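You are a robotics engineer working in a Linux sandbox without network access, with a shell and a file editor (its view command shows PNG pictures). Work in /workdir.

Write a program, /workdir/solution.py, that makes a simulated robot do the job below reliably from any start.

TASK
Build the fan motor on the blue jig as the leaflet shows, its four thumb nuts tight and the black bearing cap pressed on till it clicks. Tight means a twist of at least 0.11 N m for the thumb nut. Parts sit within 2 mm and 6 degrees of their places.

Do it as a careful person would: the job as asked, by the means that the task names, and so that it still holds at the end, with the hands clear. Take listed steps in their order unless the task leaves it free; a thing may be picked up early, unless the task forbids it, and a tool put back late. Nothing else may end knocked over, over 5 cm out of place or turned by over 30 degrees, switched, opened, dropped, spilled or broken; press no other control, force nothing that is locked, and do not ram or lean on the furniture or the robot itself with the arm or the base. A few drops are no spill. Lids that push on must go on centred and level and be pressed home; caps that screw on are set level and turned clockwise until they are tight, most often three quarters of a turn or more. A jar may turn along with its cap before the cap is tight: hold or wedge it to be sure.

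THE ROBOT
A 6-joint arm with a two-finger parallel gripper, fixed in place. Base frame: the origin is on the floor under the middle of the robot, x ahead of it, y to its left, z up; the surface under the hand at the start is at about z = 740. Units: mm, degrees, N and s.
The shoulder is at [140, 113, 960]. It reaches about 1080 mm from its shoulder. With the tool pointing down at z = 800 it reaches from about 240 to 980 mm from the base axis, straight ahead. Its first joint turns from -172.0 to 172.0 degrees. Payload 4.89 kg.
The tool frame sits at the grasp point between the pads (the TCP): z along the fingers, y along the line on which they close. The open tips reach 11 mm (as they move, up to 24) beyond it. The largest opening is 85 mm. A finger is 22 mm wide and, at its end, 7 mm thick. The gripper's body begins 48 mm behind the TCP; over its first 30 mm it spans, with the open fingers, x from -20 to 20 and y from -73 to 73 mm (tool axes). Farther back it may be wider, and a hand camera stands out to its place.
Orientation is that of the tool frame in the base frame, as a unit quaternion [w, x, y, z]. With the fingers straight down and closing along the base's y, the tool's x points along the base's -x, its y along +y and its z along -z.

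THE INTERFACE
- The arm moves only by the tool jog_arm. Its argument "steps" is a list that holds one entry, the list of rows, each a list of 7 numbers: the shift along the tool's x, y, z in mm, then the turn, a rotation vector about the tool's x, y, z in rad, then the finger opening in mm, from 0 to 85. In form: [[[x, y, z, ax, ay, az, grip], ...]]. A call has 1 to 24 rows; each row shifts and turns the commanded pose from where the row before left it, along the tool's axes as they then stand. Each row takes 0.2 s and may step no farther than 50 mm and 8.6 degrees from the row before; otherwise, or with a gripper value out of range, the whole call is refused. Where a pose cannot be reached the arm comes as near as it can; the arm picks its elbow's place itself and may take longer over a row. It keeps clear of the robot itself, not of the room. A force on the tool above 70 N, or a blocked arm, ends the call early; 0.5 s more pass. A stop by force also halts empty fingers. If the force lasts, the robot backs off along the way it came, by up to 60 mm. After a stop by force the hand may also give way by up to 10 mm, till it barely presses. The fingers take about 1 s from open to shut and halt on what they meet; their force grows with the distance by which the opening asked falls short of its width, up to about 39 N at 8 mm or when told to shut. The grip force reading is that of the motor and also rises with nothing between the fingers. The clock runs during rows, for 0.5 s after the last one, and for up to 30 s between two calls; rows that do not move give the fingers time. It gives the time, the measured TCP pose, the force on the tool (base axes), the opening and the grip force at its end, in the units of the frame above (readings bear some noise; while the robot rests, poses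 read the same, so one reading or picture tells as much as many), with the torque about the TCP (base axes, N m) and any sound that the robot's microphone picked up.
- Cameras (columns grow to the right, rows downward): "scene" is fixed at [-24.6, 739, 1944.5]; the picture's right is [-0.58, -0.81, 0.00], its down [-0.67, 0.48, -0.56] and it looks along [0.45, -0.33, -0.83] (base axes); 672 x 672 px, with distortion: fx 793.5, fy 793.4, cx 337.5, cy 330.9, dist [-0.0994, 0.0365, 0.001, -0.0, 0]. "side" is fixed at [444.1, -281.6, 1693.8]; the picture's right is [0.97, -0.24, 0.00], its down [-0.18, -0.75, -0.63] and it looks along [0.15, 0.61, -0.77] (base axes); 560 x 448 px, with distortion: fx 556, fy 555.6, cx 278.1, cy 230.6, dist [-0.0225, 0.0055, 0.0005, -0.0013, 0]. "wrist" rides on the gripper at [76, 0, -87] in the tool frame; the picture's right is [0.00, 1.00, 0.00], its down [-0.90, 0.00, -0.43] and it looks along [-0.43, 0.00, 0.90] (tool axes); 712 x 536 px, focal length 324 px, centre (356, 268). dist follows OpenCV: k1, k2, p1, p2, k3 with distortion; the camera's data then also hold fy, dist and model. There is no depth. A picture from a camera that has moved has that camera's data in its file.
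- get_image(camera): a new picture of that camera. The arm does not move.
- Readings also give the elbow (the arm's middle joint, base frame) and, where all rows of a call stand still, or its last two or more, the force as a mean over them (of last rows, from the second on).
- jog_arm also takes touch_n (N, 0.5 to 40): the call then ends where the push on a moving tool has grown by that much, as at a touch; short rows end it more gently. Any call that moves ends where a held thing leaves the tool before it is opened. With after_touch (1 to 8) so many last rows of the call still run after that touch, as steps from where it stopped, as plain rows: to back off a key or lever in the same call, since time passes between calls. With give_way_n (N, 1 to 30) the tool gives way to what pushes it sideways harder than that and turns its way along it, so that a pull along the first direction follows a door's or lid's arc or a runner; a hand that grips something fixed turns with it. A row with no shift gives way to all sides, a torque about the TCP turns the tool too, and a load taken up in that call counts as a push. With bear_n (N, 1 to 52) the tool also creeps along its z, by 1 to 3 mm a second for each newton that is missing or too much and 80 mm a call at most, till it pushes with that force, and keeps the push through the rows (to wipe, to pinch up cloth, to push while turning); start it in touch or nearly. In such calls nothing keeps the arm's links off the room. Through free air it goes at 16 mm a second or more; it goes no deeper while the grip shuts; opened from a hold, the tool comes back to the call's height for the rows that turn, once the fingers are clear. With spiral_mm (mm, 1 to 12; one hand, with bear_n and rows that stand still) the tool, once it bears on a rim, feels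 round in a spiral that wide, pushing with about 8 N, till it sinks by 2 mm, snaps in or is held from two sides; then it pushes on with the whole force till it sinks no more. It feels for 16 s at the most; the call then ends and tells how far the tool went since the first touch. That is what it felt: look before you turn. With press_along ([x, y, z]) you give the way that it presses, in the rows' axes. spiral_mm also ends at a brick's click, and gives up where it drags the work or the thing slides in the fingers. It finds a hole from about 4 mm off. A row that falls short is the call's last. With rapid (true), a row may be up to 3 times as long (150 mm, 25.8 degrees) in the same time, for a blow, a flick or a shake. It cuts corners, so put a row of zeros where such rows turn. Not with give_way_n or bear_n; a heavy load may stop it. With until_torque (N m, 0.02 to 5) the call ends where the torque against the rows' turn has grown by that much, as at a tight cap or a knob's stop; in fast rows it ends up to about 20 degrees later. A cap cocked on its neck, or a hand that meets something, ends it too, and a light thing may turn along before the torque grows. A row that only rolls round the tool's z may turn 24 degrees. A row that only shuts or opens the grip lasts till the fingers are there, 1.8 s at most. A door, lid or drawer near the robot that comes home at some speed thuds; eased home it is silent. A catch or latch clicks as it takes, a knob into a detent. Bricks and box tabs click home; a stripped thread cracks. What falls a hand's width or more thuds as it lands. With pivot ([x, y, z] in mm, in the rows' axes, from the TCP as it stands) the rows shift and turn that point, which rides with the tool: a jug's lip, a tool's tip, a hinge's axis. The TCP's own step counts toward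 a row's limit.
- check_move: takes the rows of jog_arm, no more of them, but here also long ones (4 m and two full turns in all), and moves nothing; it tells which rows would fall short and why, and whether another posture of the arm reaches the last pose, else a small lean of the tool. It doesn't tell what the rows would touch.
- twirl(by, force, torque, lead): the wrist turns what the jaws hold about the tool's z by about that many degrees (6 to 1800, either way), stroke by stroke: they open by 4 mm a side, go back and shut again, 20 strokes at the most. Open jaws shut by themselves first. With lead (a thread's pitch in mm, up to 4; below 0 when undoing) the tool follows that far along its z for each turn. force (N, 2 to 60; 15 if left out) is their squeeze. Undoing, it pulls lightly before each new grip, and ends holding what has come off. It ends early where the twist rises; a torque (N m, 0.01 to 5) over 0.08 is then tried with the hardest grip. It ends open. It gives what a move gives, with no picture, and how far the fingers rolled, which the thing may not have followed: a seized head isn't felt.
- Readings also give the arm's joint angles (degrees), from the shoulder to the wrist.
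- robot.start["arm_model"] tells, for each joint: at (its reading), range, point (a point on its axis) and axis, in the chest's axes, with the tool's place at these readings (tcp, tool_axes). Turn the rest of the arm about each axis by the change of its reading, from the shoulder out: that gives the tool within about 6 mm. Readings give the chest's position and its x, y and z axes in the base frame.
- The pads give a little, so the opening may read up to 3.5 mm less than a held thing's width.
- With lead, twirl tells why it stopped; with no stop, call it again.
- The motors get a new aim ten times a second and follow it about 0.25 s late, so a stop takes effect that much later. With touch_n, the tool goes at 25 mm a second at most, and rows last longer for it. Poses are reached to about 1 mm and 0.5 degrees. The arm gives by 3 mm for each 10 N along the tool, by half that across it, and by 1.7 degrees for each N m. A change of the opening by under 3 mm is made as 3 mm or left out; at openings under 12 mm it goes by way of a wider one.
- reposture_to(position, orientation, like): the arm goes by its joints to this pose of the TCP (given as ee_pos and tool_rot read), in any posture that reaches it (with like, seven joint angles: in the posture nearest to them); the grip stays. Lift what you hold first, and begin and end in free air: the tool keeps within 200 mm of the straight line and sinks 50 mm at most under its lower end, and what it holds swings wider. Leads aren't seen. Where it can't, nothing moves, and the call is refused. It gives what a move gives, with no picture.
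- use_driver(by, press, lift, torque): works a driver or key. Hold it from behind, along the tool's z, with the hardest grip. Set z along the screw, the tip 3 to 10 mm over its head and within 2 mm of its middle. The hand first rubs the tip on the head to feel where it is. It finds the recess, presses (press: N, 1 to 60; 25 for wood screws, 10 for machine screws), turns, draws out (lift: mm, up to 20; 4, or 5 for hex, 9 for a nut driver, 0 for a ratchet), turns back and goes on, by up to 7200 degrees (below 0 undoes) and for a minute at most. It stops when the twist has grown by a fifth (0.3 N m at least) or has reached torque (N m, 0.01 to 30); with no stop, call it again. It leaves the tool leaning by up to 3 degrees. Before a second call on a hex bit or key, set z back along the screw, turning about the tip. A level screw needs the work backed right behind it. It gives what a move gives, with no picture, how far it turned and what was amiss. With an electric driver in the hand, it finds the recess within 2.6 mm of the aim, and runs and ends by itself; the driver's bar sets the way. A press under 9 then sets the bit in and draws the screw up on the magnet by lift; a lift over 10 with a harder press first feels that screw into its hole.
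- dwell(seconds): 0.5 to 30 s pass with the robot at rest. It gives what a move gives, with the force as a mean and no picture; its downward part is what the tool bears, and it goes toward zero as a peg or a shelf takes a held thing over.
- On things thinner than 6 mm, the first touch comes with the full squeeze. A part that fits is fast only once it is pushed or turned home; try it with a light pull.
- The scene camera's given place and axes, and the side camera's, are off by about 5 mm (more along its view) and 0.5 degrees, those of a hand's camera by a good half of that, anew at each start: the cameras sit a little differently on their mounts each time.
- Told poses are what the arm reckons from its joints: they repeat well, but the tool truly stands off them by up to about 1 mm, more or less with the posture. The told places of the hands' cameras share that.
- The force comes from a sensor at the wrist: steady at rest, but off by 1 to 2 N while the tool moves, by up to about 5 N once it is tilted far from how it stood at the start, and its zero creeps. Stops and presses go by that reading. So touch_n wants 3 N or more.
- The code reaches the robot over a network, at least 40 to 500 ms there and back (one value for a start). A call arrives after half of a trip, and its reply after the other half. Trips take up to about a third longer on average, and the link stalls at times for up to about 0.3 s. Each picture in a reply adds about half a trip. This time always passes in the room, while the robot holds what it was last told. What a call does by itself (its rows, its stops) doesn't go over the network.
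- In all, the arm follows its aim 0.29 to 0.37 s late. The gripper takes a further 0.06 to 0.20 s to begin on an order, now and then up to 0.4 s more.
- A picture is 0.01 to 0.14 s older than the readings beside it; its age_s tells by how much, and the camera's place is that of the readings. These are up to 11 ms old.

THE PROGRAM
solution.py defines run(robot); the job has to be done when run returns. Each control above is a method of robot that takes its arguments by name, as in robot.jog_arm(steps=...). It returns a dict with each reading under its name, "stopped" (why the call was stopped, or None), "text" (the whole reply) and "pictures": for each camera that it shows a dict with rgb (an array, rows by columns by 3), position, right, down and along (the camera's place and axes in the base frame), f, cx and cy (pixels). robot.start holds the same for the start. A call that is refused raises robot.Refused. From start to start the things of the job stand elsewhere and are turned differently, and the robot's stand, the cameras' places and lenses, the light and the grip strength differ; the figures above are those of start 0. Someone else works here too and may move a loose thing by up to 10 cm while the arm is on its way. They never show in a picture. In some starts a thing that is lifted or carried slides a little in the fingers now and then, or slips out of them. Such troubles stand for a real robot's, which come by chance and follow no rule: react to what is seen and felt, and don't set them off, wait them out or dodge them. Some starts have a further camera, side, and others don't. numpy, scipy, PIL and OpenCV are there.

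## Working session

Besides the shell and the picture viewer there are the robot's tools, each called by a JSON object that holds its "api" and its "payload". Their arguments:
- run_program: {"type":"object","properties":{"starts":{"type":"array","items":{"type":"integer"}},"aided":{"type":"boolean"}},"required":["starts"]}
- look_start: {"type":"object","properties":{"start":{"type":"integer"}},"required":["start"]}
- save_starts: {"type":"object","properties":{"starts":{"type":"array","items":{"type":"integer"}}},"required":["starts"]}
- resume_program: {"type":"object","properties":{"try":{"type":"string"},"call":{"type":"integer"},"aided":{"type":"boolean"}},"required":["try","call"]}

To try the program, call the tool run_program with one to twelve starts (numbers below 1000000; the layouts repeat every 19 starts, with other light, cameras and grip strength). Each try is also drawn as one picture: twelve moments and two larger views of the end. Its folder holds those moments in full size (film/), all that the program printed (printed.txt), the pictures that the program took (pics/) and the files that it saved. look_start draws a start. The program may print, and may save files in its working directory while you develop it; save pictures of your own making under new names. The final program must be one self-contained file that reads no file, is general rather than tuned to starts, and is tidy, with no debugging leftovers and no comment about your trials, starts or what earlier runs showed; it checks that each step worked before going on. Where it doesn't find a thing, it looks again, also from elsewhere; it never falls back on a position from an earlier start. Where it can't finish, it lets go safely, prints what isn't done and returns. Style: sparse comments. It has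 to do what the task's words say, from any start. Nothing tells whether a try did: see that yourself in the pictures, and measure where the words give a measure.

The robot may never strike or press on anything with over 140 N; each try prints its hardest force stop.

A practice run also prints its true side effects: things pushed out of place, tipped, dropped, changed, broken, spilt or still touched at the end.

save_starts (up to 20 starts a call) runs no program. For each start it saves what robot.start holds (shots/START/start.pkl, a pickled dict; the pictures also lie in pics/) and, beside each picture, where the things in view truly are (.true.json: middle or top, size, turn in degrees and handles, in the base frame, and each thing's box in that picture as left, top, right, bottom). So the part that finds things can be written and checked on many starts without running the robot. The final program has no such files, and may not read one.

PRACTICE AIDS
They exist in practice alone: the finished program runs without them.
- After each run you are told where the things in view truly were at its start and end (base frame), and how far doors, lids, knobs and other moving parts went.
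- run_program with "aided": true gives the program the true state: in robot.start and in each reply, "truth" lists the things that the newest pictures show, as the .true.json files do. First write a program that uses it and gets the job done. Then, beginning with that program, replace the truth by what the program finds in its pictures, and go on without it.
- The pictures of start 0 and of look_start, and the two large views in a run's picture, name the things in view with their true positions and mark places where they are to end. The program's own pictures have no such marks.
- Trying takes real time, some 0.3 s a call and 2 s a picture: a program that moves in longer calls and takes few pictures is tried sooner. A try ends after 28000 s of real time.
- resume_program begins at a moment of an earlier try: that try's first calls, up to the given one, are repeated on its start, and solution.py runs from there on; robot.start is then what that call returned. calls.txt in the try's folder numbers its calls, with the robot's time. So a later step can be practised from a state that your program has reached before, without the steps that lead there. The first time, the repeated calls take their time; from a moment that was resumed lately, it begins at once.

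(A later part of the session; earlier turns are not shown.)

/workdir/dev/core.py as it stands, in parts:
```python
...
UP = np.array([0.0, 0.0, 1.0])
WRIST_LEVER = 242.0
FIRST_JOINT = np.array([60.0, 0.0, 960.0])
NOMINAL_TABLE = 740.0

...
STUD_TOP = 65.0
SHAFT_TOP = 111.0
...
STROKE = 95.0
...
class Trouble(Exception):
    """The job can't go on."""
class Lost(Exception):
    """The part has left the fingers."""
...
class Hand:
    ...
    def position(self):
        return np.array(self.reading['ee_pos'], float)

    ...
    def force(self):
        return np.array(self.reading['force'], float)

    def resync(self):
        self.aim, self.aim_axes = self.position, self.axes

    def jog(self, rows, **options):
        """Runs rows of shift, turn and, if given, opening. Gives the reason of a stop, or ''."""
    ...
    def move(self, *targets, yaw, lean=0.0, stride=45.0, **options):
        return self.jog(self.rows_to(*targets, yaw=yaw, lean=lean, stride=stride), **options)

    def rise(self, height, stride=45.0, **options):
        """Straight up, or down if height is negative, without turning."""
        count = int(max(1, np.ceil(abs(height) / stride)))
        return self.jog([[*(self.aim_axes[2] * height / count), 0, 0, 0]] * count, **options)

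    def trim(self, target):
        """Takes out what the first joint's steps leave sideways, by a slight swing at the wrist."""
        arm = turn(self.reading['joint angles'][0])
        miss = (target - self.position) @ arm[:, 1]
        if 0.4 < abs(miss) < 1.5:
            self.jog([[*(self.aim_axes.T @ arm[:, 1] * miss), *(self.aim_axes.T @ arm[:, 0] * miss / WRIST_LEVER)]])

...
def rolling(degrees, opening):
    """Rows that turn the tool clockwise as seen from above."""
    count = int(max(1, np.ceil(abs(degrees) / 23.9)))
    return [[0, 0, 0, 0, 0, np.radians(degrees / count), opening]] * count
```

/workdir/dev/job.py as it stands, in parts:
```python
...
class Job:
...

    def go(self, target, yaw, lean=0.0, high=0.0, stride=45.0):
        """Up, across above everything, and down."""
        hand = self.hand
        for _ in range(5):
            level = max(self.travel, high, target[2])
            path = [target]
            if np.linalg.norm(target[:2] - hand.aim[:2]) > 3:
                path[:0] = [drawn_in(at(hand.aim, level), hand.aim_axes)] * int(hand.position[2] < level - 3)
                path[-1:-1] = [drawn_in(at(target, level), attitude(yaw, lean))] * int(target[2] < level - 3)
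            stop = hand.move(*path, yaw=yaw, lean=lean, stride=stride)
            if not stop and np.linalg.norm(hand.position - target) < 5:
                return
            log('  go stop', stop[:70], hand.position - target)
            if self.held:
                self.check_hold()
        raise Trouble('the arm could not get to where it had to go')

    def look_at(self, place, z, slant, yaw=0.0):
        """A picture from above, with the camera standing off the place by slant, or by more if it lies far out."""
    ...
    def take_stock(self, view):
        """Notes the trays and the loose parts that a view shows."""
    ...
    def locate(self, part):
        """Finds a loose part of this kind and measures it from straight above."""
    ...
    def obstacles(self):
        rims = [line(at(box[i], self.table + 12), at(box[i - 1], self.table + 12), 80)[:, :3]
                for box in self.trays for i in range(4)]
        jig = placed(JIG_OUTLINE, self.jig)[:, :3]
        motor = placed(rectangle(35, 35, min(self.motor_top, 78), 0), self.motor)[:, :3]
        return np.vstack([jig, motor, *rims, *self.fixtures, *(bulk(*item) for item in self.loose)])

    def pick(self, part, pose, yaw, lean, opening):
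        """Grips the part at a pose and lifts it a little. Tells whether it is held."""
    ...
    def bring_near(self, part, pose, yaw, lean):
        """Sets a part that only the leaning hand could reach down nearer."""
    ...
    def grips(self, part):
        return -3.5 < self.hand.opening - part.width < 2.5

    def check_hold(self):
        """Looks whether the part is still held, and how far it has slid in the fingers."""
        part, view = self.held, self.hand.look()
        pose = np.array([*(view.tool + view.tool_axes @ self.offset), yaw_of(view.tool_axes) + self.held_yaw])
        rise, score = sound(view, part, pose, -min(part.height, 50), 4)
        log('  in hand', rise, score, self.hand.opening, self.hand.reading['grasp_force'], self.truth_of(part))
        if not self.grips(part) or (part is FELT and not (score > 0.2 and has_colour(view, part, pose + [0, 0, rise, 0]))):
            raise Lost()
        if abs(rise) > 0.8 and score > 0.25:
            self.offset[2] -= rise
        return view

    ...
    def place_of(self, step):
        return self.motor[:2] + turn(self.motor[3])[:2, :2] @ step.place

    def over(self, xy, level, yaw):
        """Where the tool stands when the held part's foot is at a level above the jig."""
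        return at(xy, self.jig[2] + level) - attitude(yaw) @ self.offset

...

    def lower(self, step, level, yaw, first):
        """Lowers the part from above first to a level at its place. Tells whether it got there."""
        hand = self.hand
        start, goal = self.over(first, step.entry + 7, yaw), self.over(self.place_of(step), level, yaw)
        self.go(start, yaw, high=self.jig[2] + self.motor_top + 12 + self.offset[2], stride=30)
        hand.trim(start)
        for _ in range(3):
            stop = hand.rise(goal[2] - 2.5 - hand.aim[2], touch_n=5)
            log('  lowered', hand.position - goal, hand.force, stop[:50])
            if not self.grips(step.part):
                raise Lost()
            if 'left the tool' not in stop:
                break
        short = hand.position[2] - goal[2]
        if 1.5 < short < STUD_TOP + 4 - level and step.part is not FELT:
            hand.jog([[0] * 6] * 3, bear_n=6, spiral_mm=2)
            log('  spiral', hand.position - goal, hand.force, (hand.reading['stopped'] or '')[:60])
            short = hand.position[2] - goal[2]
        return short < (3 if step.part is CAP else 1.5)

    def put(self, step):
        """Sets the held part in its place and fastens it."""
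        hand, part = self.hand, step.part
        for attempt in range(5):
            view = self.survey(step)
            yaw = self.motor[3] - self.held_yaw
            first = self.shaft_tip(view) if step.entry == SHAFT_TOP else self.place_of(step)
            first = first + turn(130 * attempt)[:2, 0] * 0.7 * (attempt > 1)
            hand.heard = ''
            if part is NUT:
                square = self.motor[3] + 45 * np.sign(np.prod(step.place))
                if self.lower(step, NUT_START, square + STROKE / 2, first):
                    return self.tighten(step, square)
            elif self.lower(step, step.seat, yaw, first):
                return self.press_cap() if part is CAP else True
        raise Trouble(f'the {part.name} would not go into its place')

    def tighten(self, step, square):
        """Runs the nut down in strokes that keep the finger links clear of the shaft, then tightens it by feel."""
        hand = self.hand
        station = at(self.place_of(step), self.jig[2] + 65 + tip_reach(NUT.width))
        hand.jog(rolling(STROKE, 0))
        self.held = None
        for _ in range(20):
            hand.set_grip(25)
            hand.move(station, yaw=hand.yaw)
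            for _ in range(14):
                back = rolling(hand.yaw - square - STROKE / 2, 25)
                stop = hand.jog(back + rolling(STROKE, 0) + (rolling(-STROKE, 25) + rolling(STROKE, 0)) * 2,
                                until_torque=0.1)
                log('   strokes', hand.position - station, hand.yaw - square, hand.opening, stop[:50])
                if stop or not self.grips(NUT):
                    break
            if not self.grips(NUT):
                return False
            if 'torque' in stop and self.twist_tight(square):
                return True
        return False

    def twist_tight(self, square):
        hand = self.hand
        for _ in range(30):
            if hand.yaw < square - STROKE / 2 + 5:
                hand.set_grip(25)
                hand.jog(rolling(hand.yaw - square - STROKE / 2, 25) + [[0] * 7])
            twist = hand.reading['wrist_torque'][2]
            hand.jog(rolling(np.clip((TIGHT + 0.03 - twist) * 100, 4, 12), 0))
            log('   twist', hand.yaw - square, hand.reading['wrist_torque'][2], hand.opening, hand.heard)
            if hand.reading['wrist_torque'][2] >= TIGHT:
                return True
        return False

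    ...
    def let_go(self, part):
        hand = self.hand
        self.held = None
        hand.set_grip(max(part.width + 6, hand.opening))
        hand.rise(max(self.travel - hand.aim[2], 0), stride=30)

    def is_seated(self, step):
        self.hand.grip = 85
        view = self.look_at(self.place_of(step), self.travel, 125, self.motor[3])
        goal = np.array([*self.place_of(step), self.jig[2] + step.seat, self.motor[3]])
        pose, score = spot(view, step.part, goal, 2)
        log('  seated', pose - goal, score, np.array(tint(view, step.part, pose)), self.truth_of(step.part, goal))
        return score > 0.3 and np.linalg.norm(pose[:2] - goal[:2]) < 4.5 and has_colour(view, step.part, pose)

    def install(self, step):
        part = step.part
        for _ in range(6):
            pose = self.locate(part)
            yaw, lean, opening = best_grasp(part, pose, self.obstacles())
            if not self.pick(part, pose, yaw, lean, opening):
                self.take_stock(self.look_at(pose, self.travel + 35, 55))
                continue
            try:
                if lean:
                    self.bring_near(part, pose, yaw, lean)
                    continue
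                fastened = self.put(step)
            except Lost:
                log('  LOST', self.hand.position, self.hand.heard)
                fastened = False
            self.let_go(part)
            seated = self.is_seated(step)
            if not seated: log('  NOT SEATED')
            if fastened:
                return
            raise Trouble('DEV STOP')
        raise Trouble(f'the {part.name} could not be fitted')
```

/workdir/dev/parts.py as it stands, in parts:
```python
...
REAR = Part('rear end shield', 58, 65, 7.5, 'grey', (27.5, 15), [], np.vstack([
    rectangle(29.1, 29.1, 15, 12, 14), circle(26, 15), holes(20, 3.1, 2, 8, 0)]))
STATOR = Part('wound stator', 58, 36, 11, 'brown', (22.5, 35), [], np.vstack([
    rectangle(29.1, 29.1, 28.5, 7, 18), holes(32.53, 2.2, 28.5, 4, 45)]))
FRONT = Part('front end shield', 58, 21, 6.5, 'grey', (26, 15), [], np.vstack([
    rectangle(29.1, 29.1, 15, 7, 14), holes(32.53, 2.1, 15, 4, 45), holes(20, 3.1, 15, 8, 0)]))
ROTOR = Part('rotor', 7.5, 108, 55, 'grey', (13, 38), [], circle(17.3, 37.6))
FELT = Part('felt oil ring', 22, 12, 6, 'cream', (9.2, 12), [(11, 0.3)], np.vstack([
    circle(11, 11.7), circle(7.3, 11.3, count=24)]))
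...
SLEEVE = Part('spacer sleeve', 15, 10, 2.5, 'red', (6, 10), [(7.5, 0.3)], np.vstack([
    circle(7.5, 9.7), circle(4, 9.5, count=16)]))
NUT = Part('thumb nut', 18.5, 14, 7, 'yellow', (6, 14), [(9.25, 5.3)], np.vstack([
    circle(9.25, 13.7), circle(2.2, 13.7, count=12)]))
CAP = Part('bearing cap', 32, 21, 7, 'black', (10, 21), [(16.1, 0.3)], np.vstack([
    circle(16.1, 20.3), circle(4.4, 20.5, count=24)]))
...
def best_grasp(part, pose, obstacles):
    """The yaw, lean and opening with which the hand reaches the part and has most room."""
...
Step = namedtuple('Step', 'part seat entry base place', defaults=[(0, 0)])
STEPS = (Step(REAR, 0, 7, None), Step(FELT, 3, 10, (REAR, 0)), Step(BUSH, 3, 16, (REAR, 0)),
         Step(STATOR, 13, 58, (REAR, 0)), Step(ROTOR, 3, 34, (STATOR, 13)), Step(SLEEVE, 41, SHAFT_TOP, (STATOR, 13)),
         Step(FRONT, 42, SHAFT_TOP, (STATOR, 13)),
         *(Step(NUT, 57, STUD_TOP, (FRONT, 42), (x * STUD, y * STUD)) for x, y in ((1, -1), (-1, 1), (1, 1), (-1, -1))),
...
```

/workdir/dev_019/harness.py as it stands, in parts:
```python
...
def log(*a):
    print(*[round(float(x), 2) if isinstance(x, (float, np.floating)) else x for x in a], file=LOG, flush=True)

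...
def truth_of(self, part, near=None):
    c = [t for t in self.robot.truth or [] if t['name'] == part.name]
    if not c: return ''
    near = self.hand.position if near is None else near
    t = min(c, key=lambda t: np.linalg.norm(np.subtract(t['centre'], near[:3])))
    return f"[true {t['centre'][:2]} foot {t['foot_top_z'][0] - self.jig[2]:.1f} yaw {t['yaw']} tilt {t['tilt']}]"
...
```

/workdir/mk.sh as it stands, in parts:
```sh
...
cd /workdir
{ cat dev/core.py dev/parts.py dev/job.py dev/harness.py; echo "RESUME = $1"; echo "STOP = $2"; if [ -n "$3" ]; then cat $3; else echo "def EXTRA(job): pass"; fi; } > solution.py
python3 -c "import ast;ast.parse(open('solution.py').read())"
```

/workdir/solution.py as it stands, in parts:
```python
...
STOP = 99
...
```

View /workdir/runs/020_start13/film.png

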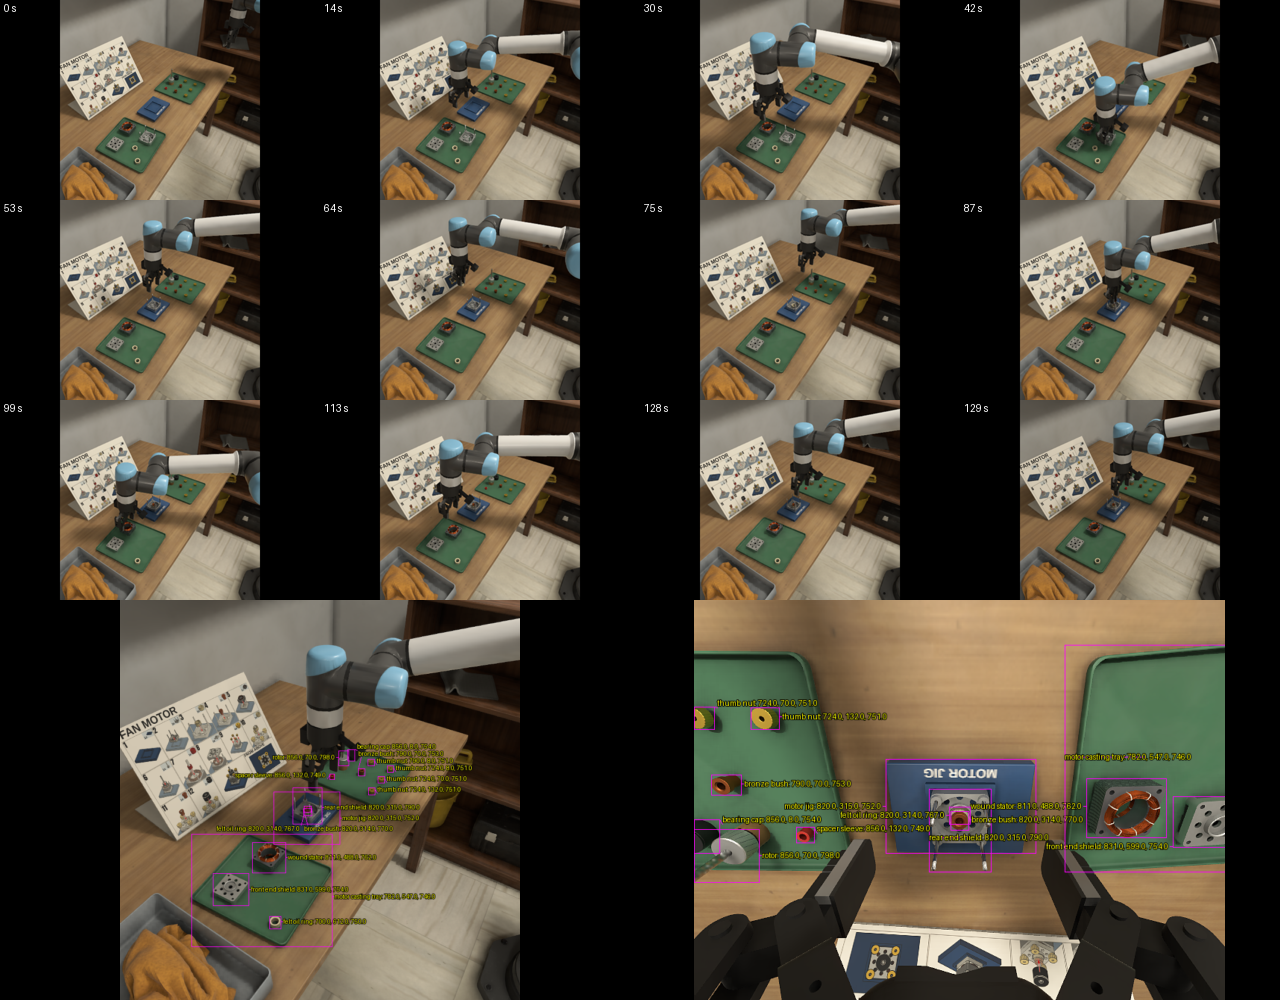

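```bash
cd /workdir; cat > dev/ed.py <<'E'
def sub(f, a, b, n=1):
    s = open(f).read(); assert s.count(a) >= 1, (f, a); assert n == 0 or s.count(a) == n, (f, a, s.count(a)); open(f, 'w').write(s.replace(a, b))
def between(f, a, b, new):
    s = open(f).read(); i = s.index(a); k = s.index(b, i + 1) if b else len(s); open(f, 'w').write(s[:i] + new + s[k:])
c, p, j, h = 'dev/core.py', 'dev/parts.py', 'dev/job.py', 'dev/harness.py'
E
python3 - <<'E'
exec(open('dev/ed.py').read())
sub(p, "Step(STATOR, 13, 58, (REAR, 0)), Step(ROTOR, 3, 34, (STATOR, 13)), Step(SLEEVE, 41, SHAFT_TOP, (STATOR, 13)),\n         Step(FRONT, 42, SHAFT_TOP, (STATOR, 13)),",
       "Step(STATOR, 14, 60, (REAR, 0)), Step(ROTOR, 3, 34, (STATOR, 14)), Step(SLEEVE, 42, SHAFT_TOP, (STATOR, 14)),\n         Step(FRONT, 42, SHAFT_TOP, (STATOR, 14)),")
sub(c, "self.aim, self.aim_axes = self.position, self.axes", "self.aim, self.aim_axes = self.position - GIVE * self.force, self.axes")
sub(c, "WRIST_LEVER = 242.0\n", "WRIST_LEVER = 242.0\nGIVE = np.array([0.15, 0.15, 0.3])\n")
sub(j, "    def go(self, target, yaw, lean=0.0, high=0.0, stride=45.0):", "    def go(self, target, yaw, lean=0.0, high=0.0):")
sub(j, "stop = hand.move(*path, yaw=yaw, lean=lean, stride=stride)", "stop = hand.move(*path, yaw=yaw, lean=lean, stride=22 if self.held else 45)")
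sub(j, "+ 12 + self.offset[2], stride=30)", "+ 12 + self.offset[2])")
sub(j, "if abs(rise) > 0.8 and score > 0.25:", "if abs(rise) > 1.3 and score > 0.25:")
between(j, "    def lower(", "    def put(", '''    def push_down(self, part, z, force):
        """Straight down to z, until the push has grown by force. Gives how far above z it ended."""
        hand = self.hand
        for _ in range(3):
            stop = hand.rise(z - 1 - 0.3 * force - hand.aim[2], touch_n=force)
            if not self.grips(part):
                raise Lost()
            if 'left the tool' not in stop:
                break
        return hand.position[2] - z

    def lower(self, step, level, yaw, first):
        """Lowers the part from above first to a level at its place. Tells whether it got there."""
        hand, part = self.hand, step.part
        start, goal = self.over(first, step.entry + 7, yaw), self.over(self.place_of(step), level, yaw)
        self.go(start, yaw, high=self.jig[2] + self.motor_top + 12 + self.offset[2])
        hand.trim(start)
        slack = 3.0 if part is CAP else 2.0
        short = self.push_down(part, goal[2], 5)
        log('  lowered', hand.position - goal, hand.force)
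        # Feeling about on the shaft's tip would tip the motor, and the felt would slide in the fingers.
        if part is not FELT and slack < short < STUD_TOP + 4 - level:
            short = self.push_down(part, goal[2], 10)
            log('  pushed', hand.position - goal, hand.force)
            if short > slack:
                hand.jog([[0] * 6] * 3, bear_n=6, spiral_mm=2)
                log('  spiral', hand.position - goal, hand.force, (hand.reading['stopped'] or '')[:30])
                short = hand.position[2] - goal[2]
        return short < slack

''')
sub(j, "for attempt in range(5):", "for attempt in range(7):")
sub(j, "* 0.7 * (attempt > 1)", "* 0.8 * (attempt > 1)")
sub(j, '''            if not self.grips(NUT):
                return False
            if 'torque' in stop and self.twist_tight(square):
                return True
        return False
''', '''            if 'torque' in stop and self.twist_tight(square):
                return True
            if not self.grips(NUT):
                return False
        return False
''')
sub(j, '''            if hand.yaw < square - STROKE / 2 + 5:
''', '''            if hand.yaw < square - STROKE / 2 + 5 or not self.grips(NUT):
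''')
between(j, "    def install(", None, '''    def install(self, step):
        part = step.part
        for _ in range(8):
            pose = self.locate(part)
            yaw, lean, opening = best_grasp(part, pose, self.obstacles())
            if not self.pick(part, pose, yaw, lean, opening):
                self.take_stock(self.look_at(pose, self.travel + 35, 55))
                continue
            try:
                if lean:
                    self.bring_near(part, pose, yaw, lean)
                    continue
                fastened = self.put(step)
            except Lost:
                place = self.hand.position
                log('  LOST', place, self.hand.heard, self.truth_of(part))
                self.let_go(part)
                if np.linalg.norm(place[:2] - self.motor[:2]) < 45:
                    self.is_seated(step)
                    raise Trouble('DEV STOP')
                self.hand.grip = 85
                self.take_stock(self.look_at((place[:2] + pose[:2]) / 2, self.travel + 35, 55))
                log('  truth', [(t['centre'], t['foot_top_z'], t['tilt']) for t in self.robot.truth if t['name'] == part.name])
                continue
            self.let_go(part)
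            seated = self.is_seated(step)
            if not seated: log('  NOT SEATED')
            if fastened:
                return
            raise Trouble('DEV STOP')
        raise Trouble(f'the {part.name} could not be fitted')
''')
E
cat > dev/quick.py <<'E'
def EXTRA(job): pass
def quick(self, step, square):
    self.hand.jog(rolling(STROKE, 0)); self.held = None
    return True
Job.tighten = quick
E
./mk.sh None 99 dev/quick.py
```

```text
(no output)
```

{"api": "run_program", "payload": {"starts": [13,2,3,4,6,8,9,14,15,16,17,18], "aided": true}}

```text
start 13: the program ran to its end; ended at 422 s after 272 calls; force stops 0; side effects: none; picture: runs/021_start13/film.png
truly, at the start (base frame, mm): motor jig middle [820.0, 315.0, 752.0], turned -90.0 degrees; rear end shield middle [732.0, 494.0, 776.0], turned -85.0 degrees; wound stator middle [840.0, 504.0, 762.0], turned -85.0 degrees; rotor middle [856.0, 70.0, 798.0], turned -90.0 degrees; spacer sleeve middle [856.0, 132.0, 749.0], turned -90.0 degrees; front end shield middle [831.0, 600.0, 754.0], turned -85.0 degrees; felt oil ring middle [700.0, 612.0, 750.0], turned -85.0 degrees; bronze bush middle [790.0, 132.0, 753.0], turned -90.0 degrees; felt oil ring middle [748.0, 568.0, 750.0], turned -85.0 degrees; bronze bush middle [790.0, 70.0, 753.0], turned -90.0 degrees; bearing cap middle [856.0, 8.0, 754.0], turned -90.0 degrees; thumb nut middle [724.0, 132.0, 751.0], turned -90.0 degrees; thumb nut middle [724.0, 70.0, 751.0], turned -90.0 degrees; thumb nut middle [724.0, 8.0, 751.0], turned -90.0 degrees; thumb nut middle [790.0, 8.0, 751.0], turned -90.0 degrees; rotor tray middle [790.0, 70.0, 751.0], turned -90.0 degrees
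truly, at the end (base frame, mm): motor jig middle [744.0, 316.0, 752.0], turned -75.0 degrees; rear end shield middle [744.0, 315.0, 790.0], turned -75.0 degrees; wound stator middle [745.0, 315.0, 790.0], turned -75.0 degrees; rotor middle [746.0, 315.0, 815.0], turned -76.0 degrees; spacer sleeve middle [745.0, 315.0, 806.0], turned -76.0 degrees; front end shield middle [745.0, 315.0, 810.0], turned -75.0 degrees; felt oil ring middle [745.0, 315.0, 821.0], turned -66.0 degrees; bronze bush middle [745.0, 315.0, 770.0], turned -79.0 degrees; felt oil ring middle [745.0, 315.0, 767.0], turned -79.0 degrees; bronze bush middle [745.0, 315.0, 824.0], turned -75.0 degrees; bearing cap middle [745.0, 315.0, 826.0], turned -66.0 degrees; thumb nut middle [772.0, 299.0, 826.0], turned -151.0 degrees; thumb nut middle [716.0, 332.0, 826.0], turned -168.0 degrees; thumb nut middle [761.0, 343.0, 826.0], turned -78.0 degrees; thumb nut middle [728.0, 287.0, 826.0], turned -80.0 degrees; rotor tray middle [790.0, 70.0, 751.0], turned -90.0 degrees
OK 14

start 2: the program ran to its end; ended at 403 s after 240 calls; force stops 0; side effects: none; picture: runs/021_start2/film.png
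truly, at the start (base frame, mm): motor jig middle [670.0, 265.0, 752.0], turned -90.0 degrees; rear end shield middle [585.0, 451.0, 776.0], turned -84.0 degrees; wound stator middle [693.0, 462.0, 762.0], turned -84.0 degrees; rotor middle [706.0, 20.0, 798.0], turned -90.0 degrees; spacer sleeve middle [706.0, 82.0, 749.0], turned -90.0 degrees; front end shield middle [683.0, 558.0, 754.0], turned -84.0 degrees; felt oil ring middle [551.0, 568.0, 750.0], turned -84.0 degrees; bronze bush middle [640.0, 82.0, 753.0], turned -90.0 degrees; felt oil ring middle [600.0, 525.0, 750.0], turned -84.0 degrees; bronze bush middle [640.0, 20.0, 753.0], turned -90.0 degrees; bearing cap middle [706.0, -42.0, 754.0], turned -90.0 degrees; thumb nut middle [574.0, 82.0, 751.0], turned -90.0 degrees; thumb nut middle [574.0, 20.0, 751.0], turned -90.0 degrees; thumb nut middle [574.0, -42.0, 751.0], turned -90.0 degrees; thumb nut middle [640.0, -42.0, 751.0], turned -90.0 degrees; rotor tray middle [640.0, 20.0, 751.0], turned -90.0 degrees
truly, at the end (base frame, mm): motor jig middle [670.0, 265.0, 752.0], turned -90.0 degrees; rear end shield middle [670.0, 265.0, 790.0], turned -90.0 degrees; wound stator middle [670.0, 265.0, 790.0], turned -90.0 degrees; rotor middle [671.0, 266.0, 815.0], turned -89.0 degrees; spacer sleeve middle [670.0, 266.0, 806.0], turned -89.0 degrees; front end shield middle [671.0, 266.0, 810.0], turned -90.0 degrees; felt oil ring middle [671.0, 265.0, 821.0], turned -81.0 degrees; bronze bush middle [671.0, 265.0, 770.0], turned -90.0 degrees; felt oil ring middle [670.0, 265.0, 767.0], turned -82.0 degrees; bronze bush middle [671.0, 266.0, 824.0], turned -90.0 degrees; bearing cap middle [671.0, 266.0, 826.0], turned -90.0 degrees;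 thumb nut middle [693.0, 242.0, 826.0], turned 178.0 degrees; thumb nut middle [647.0, 288.0, 826.0], turned 178.0 degrees; thumb nut middle [647.0, 242.0, 826.0], turned -92.0 degrees; thumb nut middle [693.0, 288.0, 826.0], turned -92.0 degrees; motor casting tray middle [634.0, 505.0, 746.0], turned -84.0 degrees
OK 14

start 3: the program ran to its end; ended at 328 s after 215 calls; force stops 0; side effects: none; picture: runs/021_start3/film.png
truly, at the start (base frame, mm): motor jig middle [670.0, 215.0, 752.0], turned -90.0 degrees; rear end shield middle [579.0, 426.0, 776.0], turned -95.0 degrees; wound stator middle [686.0, 417.0, 762.0], turned -95.0 degrees; rotor middle [706.0, -30.0, 798.0], turned -90.0 degrees; spacer sleeve middle [706.0, 32.0, 749.0], turned -90.0 degrees; front end shield middle [694.0, 513.0, 754.0], turned -95.0 degrees; felt oil ring middle [566.0, 547.0, 750.0], turned -95.0 degrees; bronze bush middle [640.0, 32.0, 753.0], turned -90.0 degrees; felt oil ring middle [606.0, 496.0, 750.0], turned -95.0 degrees; bronze bush middle [640.0, -30.0, 753.0], turned -90.0 degrees; bearing cap middle [706.0, -92.0, 754.0], turned -90.0 degrees; thumb nut middle [574.0, 32.0, 751.0], turned -90.0 degrees; thumb nut middle [574.0, -30.0, 751.0], turned -90.0 degrees; thumb nut middle [574.0, -92.0, 751.0], turned -90.0 degrees; thumb nut middle [640.0, -92.0, 751.0], turned -90.0 degrees; motor casting tray middle [636.0, 469.0, 746.0], turned -95.0 degrees
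truly, at the end (base frame, mm): motor jig middle [670.0, 215.0, 752.0], turned -90.0 degrees; rear end shield middle [670.0, 215.0, 790.0], turned -91.0 degrees; wound stator middle [670.0, 215.0, 790.0], turned -91.0 degrees; rotor middle [670.0, 215.0, 815.0], turned -91.0 degrees; front end shield middle [670.0, 215.0, 810.0], turned -91.0 degrees; felt oil ring middle [670.0, 215.0, 821.0], turned -100.0 degrees; bronze bush middle [640.0, -30.0, 753.0], turned -90.0 degrees; bearing cap middle [706.0, -92.0, 754.0], turned -90.0 degrees; thumb nut middle [693.0, 192.0, 826.0], turned 176.0 degrees; thumb nut middle [647.0, 238.0, 826.0], turned 177.0 degrees; thumb nut middle [647.0, 192.0, 826.0], turned -93.0 degrees; thumb nut middle [693.0, 238.0, 826.0], turned -93.0 degrees; rotor tray middle [640.0, -30.0, 751.0], turned -90.0 degrees; motor casting tray middle [636.0, 469.0, 746.0], turned -95.0 degrees; motor leaflet middle [976.0, 235.0, 873.0], turned -95.0 degrees
FAIL 11 Trouble('DEV STOP')

start 4: the program ran to its end; ended at 509 s after 284 calls; force stops 0; side effects: none; picture: runs/021_start4/film.png
truly, at the start (base frame, mm): motor jig middle [820.0, 315.0, 752.0], turned -90.0 degrees; rear end shield middle [712.0, 512.0, 776.0], turned -102.0 degrees; wound stator middle [817.0, 488.0, 762.0], turned -102.0 degrees; rotor middle [856.0, 70.0, 798.0], turned -90.0 degrees; spacer sleeve middle [856.0, 132.0, 749.0], turned -90.0 degrees; front end shield middle [838.0, 582.0, 754.0], turned -102.0 degrees; felt oil ring middle [716.0, 634.0, 750.0], turned -102.0 degrees; bronze bush middle [790.0, 132.0, 753.0], turned -90.0 degrees; felt oil ring middle [749.0, 577.0, 750.0], turned -102.0 degrees; bronze bush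 middle [790.0, 70.0, 753.0], turned -90.0 degrees; bearing cap middle [856.0, 8.0, 754.0], turned -90.0 degrees; thumb nut middle [724.0, 132.0, 751.0], turned -90.0 degrees; thumb nut middle [724.0, 70.0, 751.0], turned -90.0 degrees; thumb nut middle [724.0, 8.0, 751.0], turned -90.0 degrees; thumb nut middle [790.0, 8.0, 751.0], turned -90.0 degrees
truly, at the end (base frame, mm): motor jig middle [820.0, 315.0, 752.0], turned -90.0 degrees; rear end shield middle [820.0, 315.0, 790.0], turned -91.0 degrees; wound stator middle [820.0, 315.0, 790.0], turned -91.0 degrees; rotor middle [820.0, 315.0, 815.0], turned -91.0 degrees; spacer sleeve middle [820.0, 314.0, 806.0], turned -91.0 degrees; front end shield middle [820.0, 315.0, 810.0], turned -92.0 degrees; felt oil ring middle [820.0, 315.0, 821.0], turned -105.0 degrees; bronze bush middle [820.0, 315.0, 770.0], turned -92.0 degrees; felt oil ring middle [820.0, 315.0, 767.0], turned -106.0 degrees; bronze bush middle [820.0, 315.0, 824.0], turned -91.0 degrees; bearing cap middle [820.0, 315.0, 826.0], turned -103.0 degrees; thumb nut middle [843.0, 292.0, 826.0], turned 177.0 degrees; thumb nut middle [797.0, 338.0, 826.0], turned 140.0 degrees; thumb nut middle [797.0, 292.0, 826.0], turned -93.0 degrees; thumb nut middle [843.0, 338.0, 826.0], turned -113.0 degrees; motor casting tray middle [775.0, 547.0, 746.0], turned -102.0 degrees
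OK 14

start 6: the program ran to its end; ended at 330 s after 218 calls; force stops 0; side effects: none; picture: runs/021_start6/film.png
truly, at the start (base frame, mm): motor jig middle [720.0, 215.0, 752.0], turned -90.0 degrees; rear end shield middle [632.0, 410.0, 776.0], turned -93.0 degrees; wound stator middle [739.0, 404.0, 762.0], turned -93.0 degrees; rotor middle [756.0, -49.0, 798.0], turned -89.0 degrees; spacer sleeve middle [755.0, 13.0, 749.0], turned -89.0 degrees; front end shield middle [745.0, 500.0, 754.0], turned -93.0 degrees; felt oil ring middle [617.0, 531.0, 750.0], turned -93.0 degrees; bronze bush middle [689.0, 12.0, 753.0], turned -89.0 degrees; felt oil ring middle [658.0, 481.0, 750.0], turned -93.0 degrees; bronze bush middle [690.0, -50.0, 753.0], turned -89.0 degrees; bearing cap middle [757.0, -111.0, 754.0], turned -89.0 degrees; thumb nut middle [623.0, 11.0, 751.0], turned -89.0 degrees; thumb nut middle [624.0, -51.0, 751.0], turned -89.0 degrees; thumb nut middle [625.0, -113.0, 751.0], turned -89.0 degrees; thumb nut middle [691.0, -112.0, 751.0], turned -89.0 degrees; rotor tray middle [690.0, -50.0, 751.0], turned -89.0 degrees
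truly, at the end (base frame, mm): motor jig middle [720.0, 215.0, 752.0], turned -90.0 degrees; rear end shield middle [720.0, 215.0, 790.0], turned -90.0 degrees; wound stator middle [721.0, 215.0, 790.0], turned -90.0 degrees; rotor middle [722.0, 215.0, 815.0], turned -89.0 degrees; front end shield middle [721.0, 216.0, 810.0], turned -90.0 degrees; felt oil ring middle [721.0, 216.0, 821.0], turned -94.0 degrees; bronze bush middle [690.0, -50.0, 753.0], turned -89.0 degrees; bearing cap middle [757.0, -111.0, 754.0], turned -89.0 degrees; thumb nut middle [743.0, 192.0, 826.0], turned 177.0 degrees; thumb nut middle [697.0, 238.0, 826.0], turned -156.0 degrees; thumb nut middle [697.0, 192.0, 826.0], turned -67.0 degrees; thumb nut middle [743.0, 238.0, 826.0], turned -74.0 degrees; motor casting tray middle [688.0, 455.0, 746.0], turned -93.0 degrees; rotor tray middle [690.0, -50.0, 751.0], turned -89.0 degrees; motor leaflet middle [1032.0, 244.0, 873.0], turned -89.0 degrees
FAIL 11 Trouble('DEV STOP')

start 8: the program ran to its end; ended at 370 s after 222 calls; force stops 0; side effects: none; picture: runs/021_start8/film.png
truly, at the start (base frame, mm): motor jig middle [820.0, 265.0, 752.0], turned -90.0 degrees; rear end shield middle [726.0, 462.0, 776.0], turned -95.0 degrees; wound stator middle [833.0, 452.0, 762.0], turned -95.0 degrees; rotor middle [856.0, 20.0, 798.0], turned -90.0 degrees; spacer sleeve middle [856.0, 82.0, 749.0], turned -90.0 degrees; front end shield middle [842.0, 547.0, 754.0], turned -95.0 degrees; felt oil ring middle [715.0, 583.0, 750.0], turned -95.0 degrees; bronze bush middle [790.0, 82.0, 753.0], turned -90.0 degrees; felt oil ring middle [754.0, 531.0, 750.0], turned -95.0 degrees; bronze bush middle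 [790.0, 20.0, 753.0], turned -90.0 degrees; bearing cap middle [856.0, -42.0, 754.0], turned -90.0 degrees; thumb nut middle [724.0, 82.0, 751.0], turned -90.0 degrees; thumb nut middle [724.0, 20.0, 751.0], turned -90.0 degrees; thumb nut middle [724.0, -42.0, 751.0], turned -90.0 degrees; thumb nut middle [790.0, -42.0, 751.0], turned -90.0 degrees; rotor tray middle [790.0, 20.0, 751.0], turned -90.0 degrees
truly, at the end (base frame, mm): motor jig middle [820.0, 265.0, 752.0], turned -90.0 degrees; rear end shield middle [820.0, 265.0, 790.0], turned -90.0 degrees; wound stator middle [820.0, 265.0, 790.0], turned -90.0 degrees; rotor middle [819.0, 265.0, 815.0], turned -90.0 degrees; front end shield middle [820.0, 265.0, 810.0], turned -90.0 degrees; felt oil ring middle [820.0, 264.0, 821.0], turned -101.0 degrees; bronze bush middle [790.0, 20.0, 753.0], turned -90.0 degrees; bearing cap middle [856.0, -42.0, 754.0], turned -90.0 degrees; thumb nut middle [843.0, 242.0, 826.0], turned 176.0 degrees; thumb nut middle [797.0, 288.0, 826.0], turned 177.0 degrees; thumb nut middle [797.0, 242.0, 826.0], turned -93.0 degrees; thumb nut middle [843.0, 288.0, 826.0], turned -92.0 degrees; motor casting tray middle [784.0, 504.0, 746.0], turned -95.0 degrees; rotor tray middle [790.0, 20.0, 751.0], turned -90.0 degrees; motor leaflet middle [1128.0, 290.0, 873.0], turned -97.0 degrees
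FAIL 11 Trouble('DEV STOP')

start 9: the program ran to its end; ended at 370 s after 235 calls; force stops 0; side effects: none; picture: runs/021_start9/film.png
truly, at the start (base frame, mm): motor jig middle [770.0, 165.0, 752.0], turned -90.0 degrees; rear end shield middle [688.0, 348.0, 776.0], turned -88.0 degrees; wound stator middle [796.0, 352.0, 762.0], turned -88.0 degrees; rotor middle [806.0, -80.0, 798.0], turned -90.0 degrees; spacer sleeve middle [806.0, -18.0, 749.0], turned -90.0 degrees; front end shield middle [793.0, 448.0, 754.0], turned -88.0 degrees; felt oil ring middle [662.0, 467.0, 750.0], turned -88.0 degrees; bronze bush middle [740.0, -18.0, 753.0], turned -90.0 degrees; felt oil ring middle [708.0, 421.0, 750.0], turned -88.0 degrees; bronze bush middle [740.0, -80.0, 753.0], turned -90.0 degrees; bearing cap middle [806.0, -142.0, 754.0], turned -90.0 degrees; thumb nut middle [674.0, -18.0, 751.0], turned -90.0 degrees; thumb nut middle [674.0, -80.0, 751.0], turned -90.0 degrees; thumb nut middle [674.0, -142.0, 751.0], turned -90.0 degrees; thumb nut middle [740.0, -142.0, 751.0], turned -90.0 degrees
truly, at the end (base frame, mm): motor jig middle [770.0, 165.0, 752.0], turned -90.0 degrees; rear end shield middle [770.0, 165.0, 790.0], turned -90.0 degrees; wound stator middle [770.0, 166.0, 790.0], turned -90.0 degrees; rotor middle [771.0, 166.0, 815.0], turned -90.0 degrees; spacer sleeve middle [770.0, 166.0, 806.0], turned -90.0 degrees; front end shield middle [771.0, 166.0, 810.0], turned -90.0 degrees; felt oil ring middle [771.0, 166.0, 821.0], turned -88.0 degrees; bronze bush middle [771.0, 166.0, 770.0], turned -89.0 degrees; felt oil ring middle [771.0, 166.0, 767.0], turned -89.0 degrees; bronze bush middle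 [771.0, 166.0, 824.0], turned -90.0 degrees; bearing cap middle [771.0, 166.0, 826.0], turned -90.0 degrees; thumb nut middle [793.0, 142.0, 826.0], turned 177.0 degrees; thumb nut middle [747.0, 188.0, 826.0], turned 178.0 degrees; thumb nut middle [747.0, 142.0, 826.0], turned -93.0 degrees; thumb nut middle [793.0, 188.0, 826.0], turned -93.0 degrees; motor casting tray middle [741.0, 398.0, 746.0], turned -88.0 degrees
OK 14

start 14: the program ran to its end; ended at 214 s after 142 calls; force stops 0; side effects: none; picture: runs/021_start14/film.png
truly, at the start (base frame, mm): motor jig middle [820.0, 315.0, 752.0], turned -90.0 degrees; rear end shield middle [709.0, 516.0, 776.0], turned -94.0 degrees; wound stator middle [817.0, 508.0, 762.0], turned -94.0 degrees; rotor middle [856.0, 70.0, 798.0], turned -90.0 degrees; spacer sleeve middle [856.0, 132.0, 749.0], turned -90.0 degrees; front end shield middle [824.0, 604.0, 754.0], turned -94.0 degrees; felt oil ring middle [696.0, 637.0, 750.0], turned -94.0 degrees; bronze bush middle [790.0, 132.0, 753.0], turned -90.0 degrees; felt oil ring middle [736.0, 586.0, 750.0], turned -94.0 degrees; bronze bush middle [790.0, 70.0, 753.0], turned -90.0 degrees; bearing cap middle [856.0, 8.0, 754.0], turned -90.0 degrees; thumb nut middle [724.0, 132.0, 751.0], turned -90.0 degrees; thumb nut middle [724.0, 70.0, 751.0], turned -90.0 degrees; thumb nut middle [724.0, 8.0, 751.0], turned -90.0 degrees; thumb nut middle [790.0, 8.0, 751.0], turned -90.0 degrees
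truly, at the end (base frame, mm): motor jig middle [820.0, 315.0, 752.0], turned -90.0 degrees; rear end shield middle [820.0, 315.0, 790.0], turned -90.0 degrees; wound stator middle [820.0, 314.0, 790.0], turned -90.0 degrees; rotor middle [820.0, 314.0, 815.0], turned -90.0 degrees; spacer sleeve middle [820.0, 313.0, 806.0], turned -67.0 degrees; front end shield middle [923.0, 278.0, 750.0], turned 99.0 degrees; felt oil ring middle [696.0, 637.0, 750.0], turned -94.0 degrees; bronze bush middle [790.0, 70.0, 753.0], turned -90.0 degrees; bearing cap middle [856.0, 8.0, 754.0], turned -90.0 degrees; thumb nut middle [724.0, 132.0, 751.0], turned -90.0 degrees; thumb nut middle [724.0, 70.0, 751.0], turned -90.0 degrees; thumb nut middle [724.0, 8.0, 751.0], turned -90.0 degrees; thumb nut middle [790.0, 8.0, 751.0], turned -90.0 degrees; rotor tray middle [790.0, 70.0, 751.0], turned -90.0 degrees; motor casting tray middle [766.0, 560.0, 746.0], turned -94.0 degrees; motor leaflet middle [1085.0, 301.0, 873.0], turned -87.0 degrees
FAIL 6 Trouble('DEV STOP')

start 15: the program ran to its end; ended at 438 s after 224 calls; force stops 0; side effects: none; picture: runs/021_start15/film.png
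truly, at the start (base frame, mm): motor jig middle [820.0, 215.0, 752.0], turned -90.0 degrees; rear end shield middle [708.0, 419.0, 776.0], turned -98.0 degrees; wound stator middle [815.0, 404.0, 762.0], turned -98.0 degrees; rotor middle [856.0, -30.0, 798.0], turned -90.0 degrees; spacer sleeve middle [856.0, 32.0, 749.0], turned -90.0 degrees; front end shield middle [828.0, 499.0, 754.0], turned -98.0 degrees; felt oil ring middle [703.0, 541.0, 750.0], turned -98.0 degrees; bronze bush middle [790.0, 32.0, 753.0], turned -90.0 degrees; felt oil ring middle [740.0, 488.0, 750.0], turned -98.0 degrees; bronze bush middle [790.0, -30.0, 753.0], turned -90.0 degrees; bearing cap middle [856.0, -92.0, 754.0], turned -90.0 degrees; thumb nut middle [724.0, 32.0, 751.0], turned -90.0 degrees; thumb nut middle [724.0, -30.0, 751.0], turned -90.0 degrees; thumb nut middle [724.0, -92.0, 751.0], turned -90.0 degrees; thumb nut middle [790.0, -92.0, 751.0], turned -90.0 degrees; motor casting tray middle [768.0, 459.0, 746.0], turned -98.0 degrees
truly, at the end (base frame, mm): motor jig middle [820.0, 215.0, 752.0], turned -90.0 degrees; rear end shield middle [820.0, 215.0, 790.0], turned -90.0 degrees; wound stator middle [819.0, 215.0, 790.0], turned -90.0 degrees; rotor middle [819.0, 215.0, 815.0], turned -91.0 degrees; front end shield middle [819.0, 215.0, 810.0], turned -90.0 degrees; felt oil ring middle [819.0, 215.0, 821.0], turned -99.0 degrees; bronze bush middle [790.0, -30.0, 753.0], turned -90.0 degrees; bearing cap middle [856.0, -92.0, 754.0], turned -90.0 degrees; thumb nut middle [843.0, 192.0, 826.0], turned 178.0 degrees; thumb nut middle [797.0, 238.0, 826.0], turned 177.0 degrees; thumb nut middle [797.0, 192.0, 826.0], turned -93.0 degrees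; thumb nut middle [843.0, 238.0, 826.0], turned -93.0 degrees; motor casting tray middle [768.0, 459.0, 746.0], turned -98.0 degrees; rotor tray middle [790.0, -30.0, 751.0], turned -90.0 degrees; motor leaflet middle [1091.0, 234.0, 873.0], turned -80.0 degrees
FAIL 11 Trouble('DEV STOP')

start 16: the program ran to its end; ended at 101 s after 53 calls; force stops 0; side effects: none; picture: runs/021_start16/film.png
truly, at the start (base frame, mm): motor jig middle [670.0, 265.0, 752.0], turned -90.0 degrees; rear end shield middle [564.0, 483.0, 776.0], turned -95.0 degrees; wound stator middle [672.0, 474.0, 762.0], turned -95.0 degrees; rotor middle [706.0, 20.0, 798.0], turned -90.0 degrees; spacer sleeve middle [706.0, 82.0, 749.0], turned -90.0 degrees; front end shield middle [679.0, 570.0, 754.0], turned -95.0 degrees; felt oil ring middle [552.0, 604.0, 750.0], turned -95.0 degrees; bronze bush middle [640.0, 82.0, 753.0], turned -90.0 degrees; felt oil ring middle [592.0, 553.0, 750.0], turned -95.0 degrees; bronze bush middle [640.0, 20.0, 753.0], turned -90.0 degrees; bearing cap middle [706.0, -42.0, 754.0], turned -90.0 degrees; thumb nut middle [574.0, 82.0, 751.0], turned -90.0 degrees; thumb nut middle [574.0, 20.0, 751.0], turned -90.0 degrees; thumb nut middle [574.0, -42.0, 751.0], turned -90.0 degrees; thumb nut middle [640.0, -42.0, 751.0], turned -90.0 degrees; rotor tray middle [640.0, 20.0, 751.0], turned -90.0 degrees
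truly, at the end (base frame, mm): motor jig middle [670.0, 265.0, 752.0], turned -90.0 degrees; rear end shield middle [816.0, 276.0, 767.0], turned -115.0 degrees; wound stator middle [672.0, 474.0, 762.0], turned -95.0 degrees; rotor middle [706.0, 20.0, 798.0], turned -90.0 degrees; spacer sleeve middle [706.0, 82.0, 749.0], turned -90.0 degrees; front end shield middle [679.0, 570.0, 754.0], turned -95.0 degrees; felt oil ring middle [552.0, 604.0, 750.0], turned -95.0 degrees; bronze bush middle [640.0, 82.0, 753.0], turned -90.0 degrees; felt oil ring middle [592.0, 553.0, 750.0], turned -95.0 degrees; bronze bush middle [640.0, 20.0, 753.0], turned -90.0 degrees; bearing cap middle [706.0, -42.0, 754.0], turned -90.0 degrees; thumb nut middle [574.0, 82.0, 751.0], turned -90.0 degrees; thumb nut middle [574.0, 20.0, 751.0], turned -90.0 degrees; thumb nut middle [574.0, -42.0, 751.0], turned -90.0 degrees; thumb nut middle [640.0, -42.0, 751.0], turned -90.0 degrees; orange t-shirt middle [628.0, 770.0, 769.0], its own corners (two of the hem, then the upper outer ends) [[629.0, 684.0, 746.0], [661.0, 768.0, 758.0], [529.0, 747.0, 745.0], [702.0, 754.0, 745.0]], the middle of its top edge [541.0, 835.0, 747.0], 19% lying open
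FAIL 0 Trouble('no rear end shield was found')

start 17: the program ran to its end; ended at 382 s after 241 calls; force stops 0; side effects: none; picture: runs/021_start17/film.png
truly, at the start (base frame, mm): motor jig middle [620.0, 215.0, 752.0], turned -90.0 degrees; rear end shield middle [520.0, 431.0, 776.0], turned -95.0 degrees; wound stator middle [627.0, 422.0, 762.0], turned -95.0 degrees; rotor middle [656.0, -30.0, 798.0], turned -90.0 degrees; spacer sleeve middle [656.0, 32.0, 749.0], turned -90.0 degrees; front end shield middle [636.0, 517.0, 754.0], turned -95.0 degrees; felt oil ring middle [509.0, 553.0, 750.0], turned -95.0 degrees; bronze bush middle [590.0, 32.0, 753.0], turned -90.0 degrees; felt oil ring middle [548.0, 501.0, 750.0], turned -95.0 degrees; bronze bush middle [590.0, -30.0, 753.0], turned -90.0 degrees; bearing cap middle [656.0, -92.0, 754.0], turned -90.0 degrees; thumb nut middle [524.0, 32.0, 751.0], turned -90.0 degrees; thumb nut middle [524.0, -30.0, 751.0], turned -90.0 degrees; thumb nut middle [524.0, -92.0, 751.0], turned -90.0 degrees; thumb nut middle [590.0, -92.0, 751.0], turned -90.0 degrees; motor casting tray middle [578.0, 474.0, 746.0], turned -95.0 degrees
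truly, at the end (base frame, mm): motor jig middle [620.0, 215.0, 752.0], turned -90.0 degrees; rear end shield middle [620.0, 215.0, 790.0], turned -90.0 degrees; wound stator middle [621.0, 214.0, 790.0], turned -90.0 degrees; rotor middle [621.0, 214.0, 815.0], turned -90.0 degrees; spacer sleeve middle [621.0, 214.0, 806.0], turned -90.0 degrees; front end shield middle [621.0, 214.0, 810.0], turned -90.0 degrees; felt oil ring middle [621.0, 214.0, 821.0], turned -98.0 degrees; bronze bush middle [621.0, 214.0, 770.0], turned -90.0 degrees; felt oil ring middle [621.0, 214.0, 767.0], turned -96.0 degrees; bronze bush middle [621.0, 214.0, 824.0], turned -110.0 degrees; bearing cap middle [621.0, 214.0, 826.0], turned -90.0 degrees; thumb nut middle [643.0, 192.0, 826.0], turned 177.0 degrees; thumb nut middle [597.0, 238.0, 826.0], turned 177.0 degrees; thumb nut middle [597.0, 192.0, 826.0], turned -93.0 degrees; thumb nut middle [643.0, 238.0, 826.0], turned -92.0 degrees; rotor tray middle [590.0, -30.0, 751.0], turned -90.0 degrees
OK 14

start 18: the program ran to its end; ended at 300 s after 210 calls; force stops 0; side effects: none; picture: runs/021_start18/film.png
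truly, at the start (base frame, mm): motor jig middle [770.0, 265.0, 752.0], turned -90.0 degrees; rear end shield middle [667.0, 468.0, 776.0], turned -101.0 degrees; wound stator middle [773.0, 448.0, 762.0], turned -101.0 degrees; rotor middle [804.0, 18.0, 798.0], turned -88.0 degrees; spacer sleeve middle [802.0, 79.0, 749.0], turned -88.0 degrees; front end shield middle [790.0, 543.0, 754.0], turned -101.0 degrees; felt oil ring middle [667.0, 590.0, 750.0], turned -101.0 degrees; bronze bush middle [736.0, 77.0, 753.0], turned -88.0 degrees; felt oil ring middle [701.0, 535.0, 750.0], turned -101.0 degrees; bronze bush middle [738.0, 15.0, 753.0], turned -88.0 degrees; bearing cap middle [806.0, -44.0, 754.0], turned -88.0 degrees; thumb nut middle [670.0, 75.0, 751.0], turned -88.0 degrees; thumb nut middle [672.0, 13.0, 751.0], turned -88.0 degrees; thumb nut middle [674.0, -49.0, 751.0], turned -88.0 degrees; thumb nut middle [740.0, -47.0, 751.0], turned -88.0 degrees
truly, at the end (base frame, mm): motor jig middle [770.0, 265.0, 752.0], turned -90.0 degrees; rear end shield middle [770.0, 265.0, 790.0], turned -90.0 degrees; wound stator middle [770.0, 266.0, 790.0], turned -90.0 degrees; rotor middle [771.0, 266.0, 815.0], turned -88.0 degrees; front end shield middle [770.0, 266.0, 810.0], turned -90.0 degrees; felt oil ring middle [770.0, 266.0, 821.0], turned -102.0 degrees; bronze bush middle [738.0, 15.0, 753.0], turned -88.0 degrees; bearing cap middle [806.0, -44.0, 754.0], turned -88.0 degrees; thumb nut middle [793.0, 242.0, 826.0], turned 179.0 degrees; thumb nut middle [747.0, 288.0, 826.0], turned -179.0 degrees; thumb nut middle [747.0, 242.0, 826.0], turned -91.0 degrees; thumb nut middle [793.0, 288.0, 826.0], turned -90.0 degrees; motor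 casting tray middle [729.0, 505.0, 746.0], turned -101.0 degrees; rotor tray middle [738.0, 15.0, 751.0], turned -88.0 degrees; motor leaflet middle [1063.0, 283.0, 873.0], turned -84.0 degrees
FAIL 11 Trouble('DEV STOP')
```

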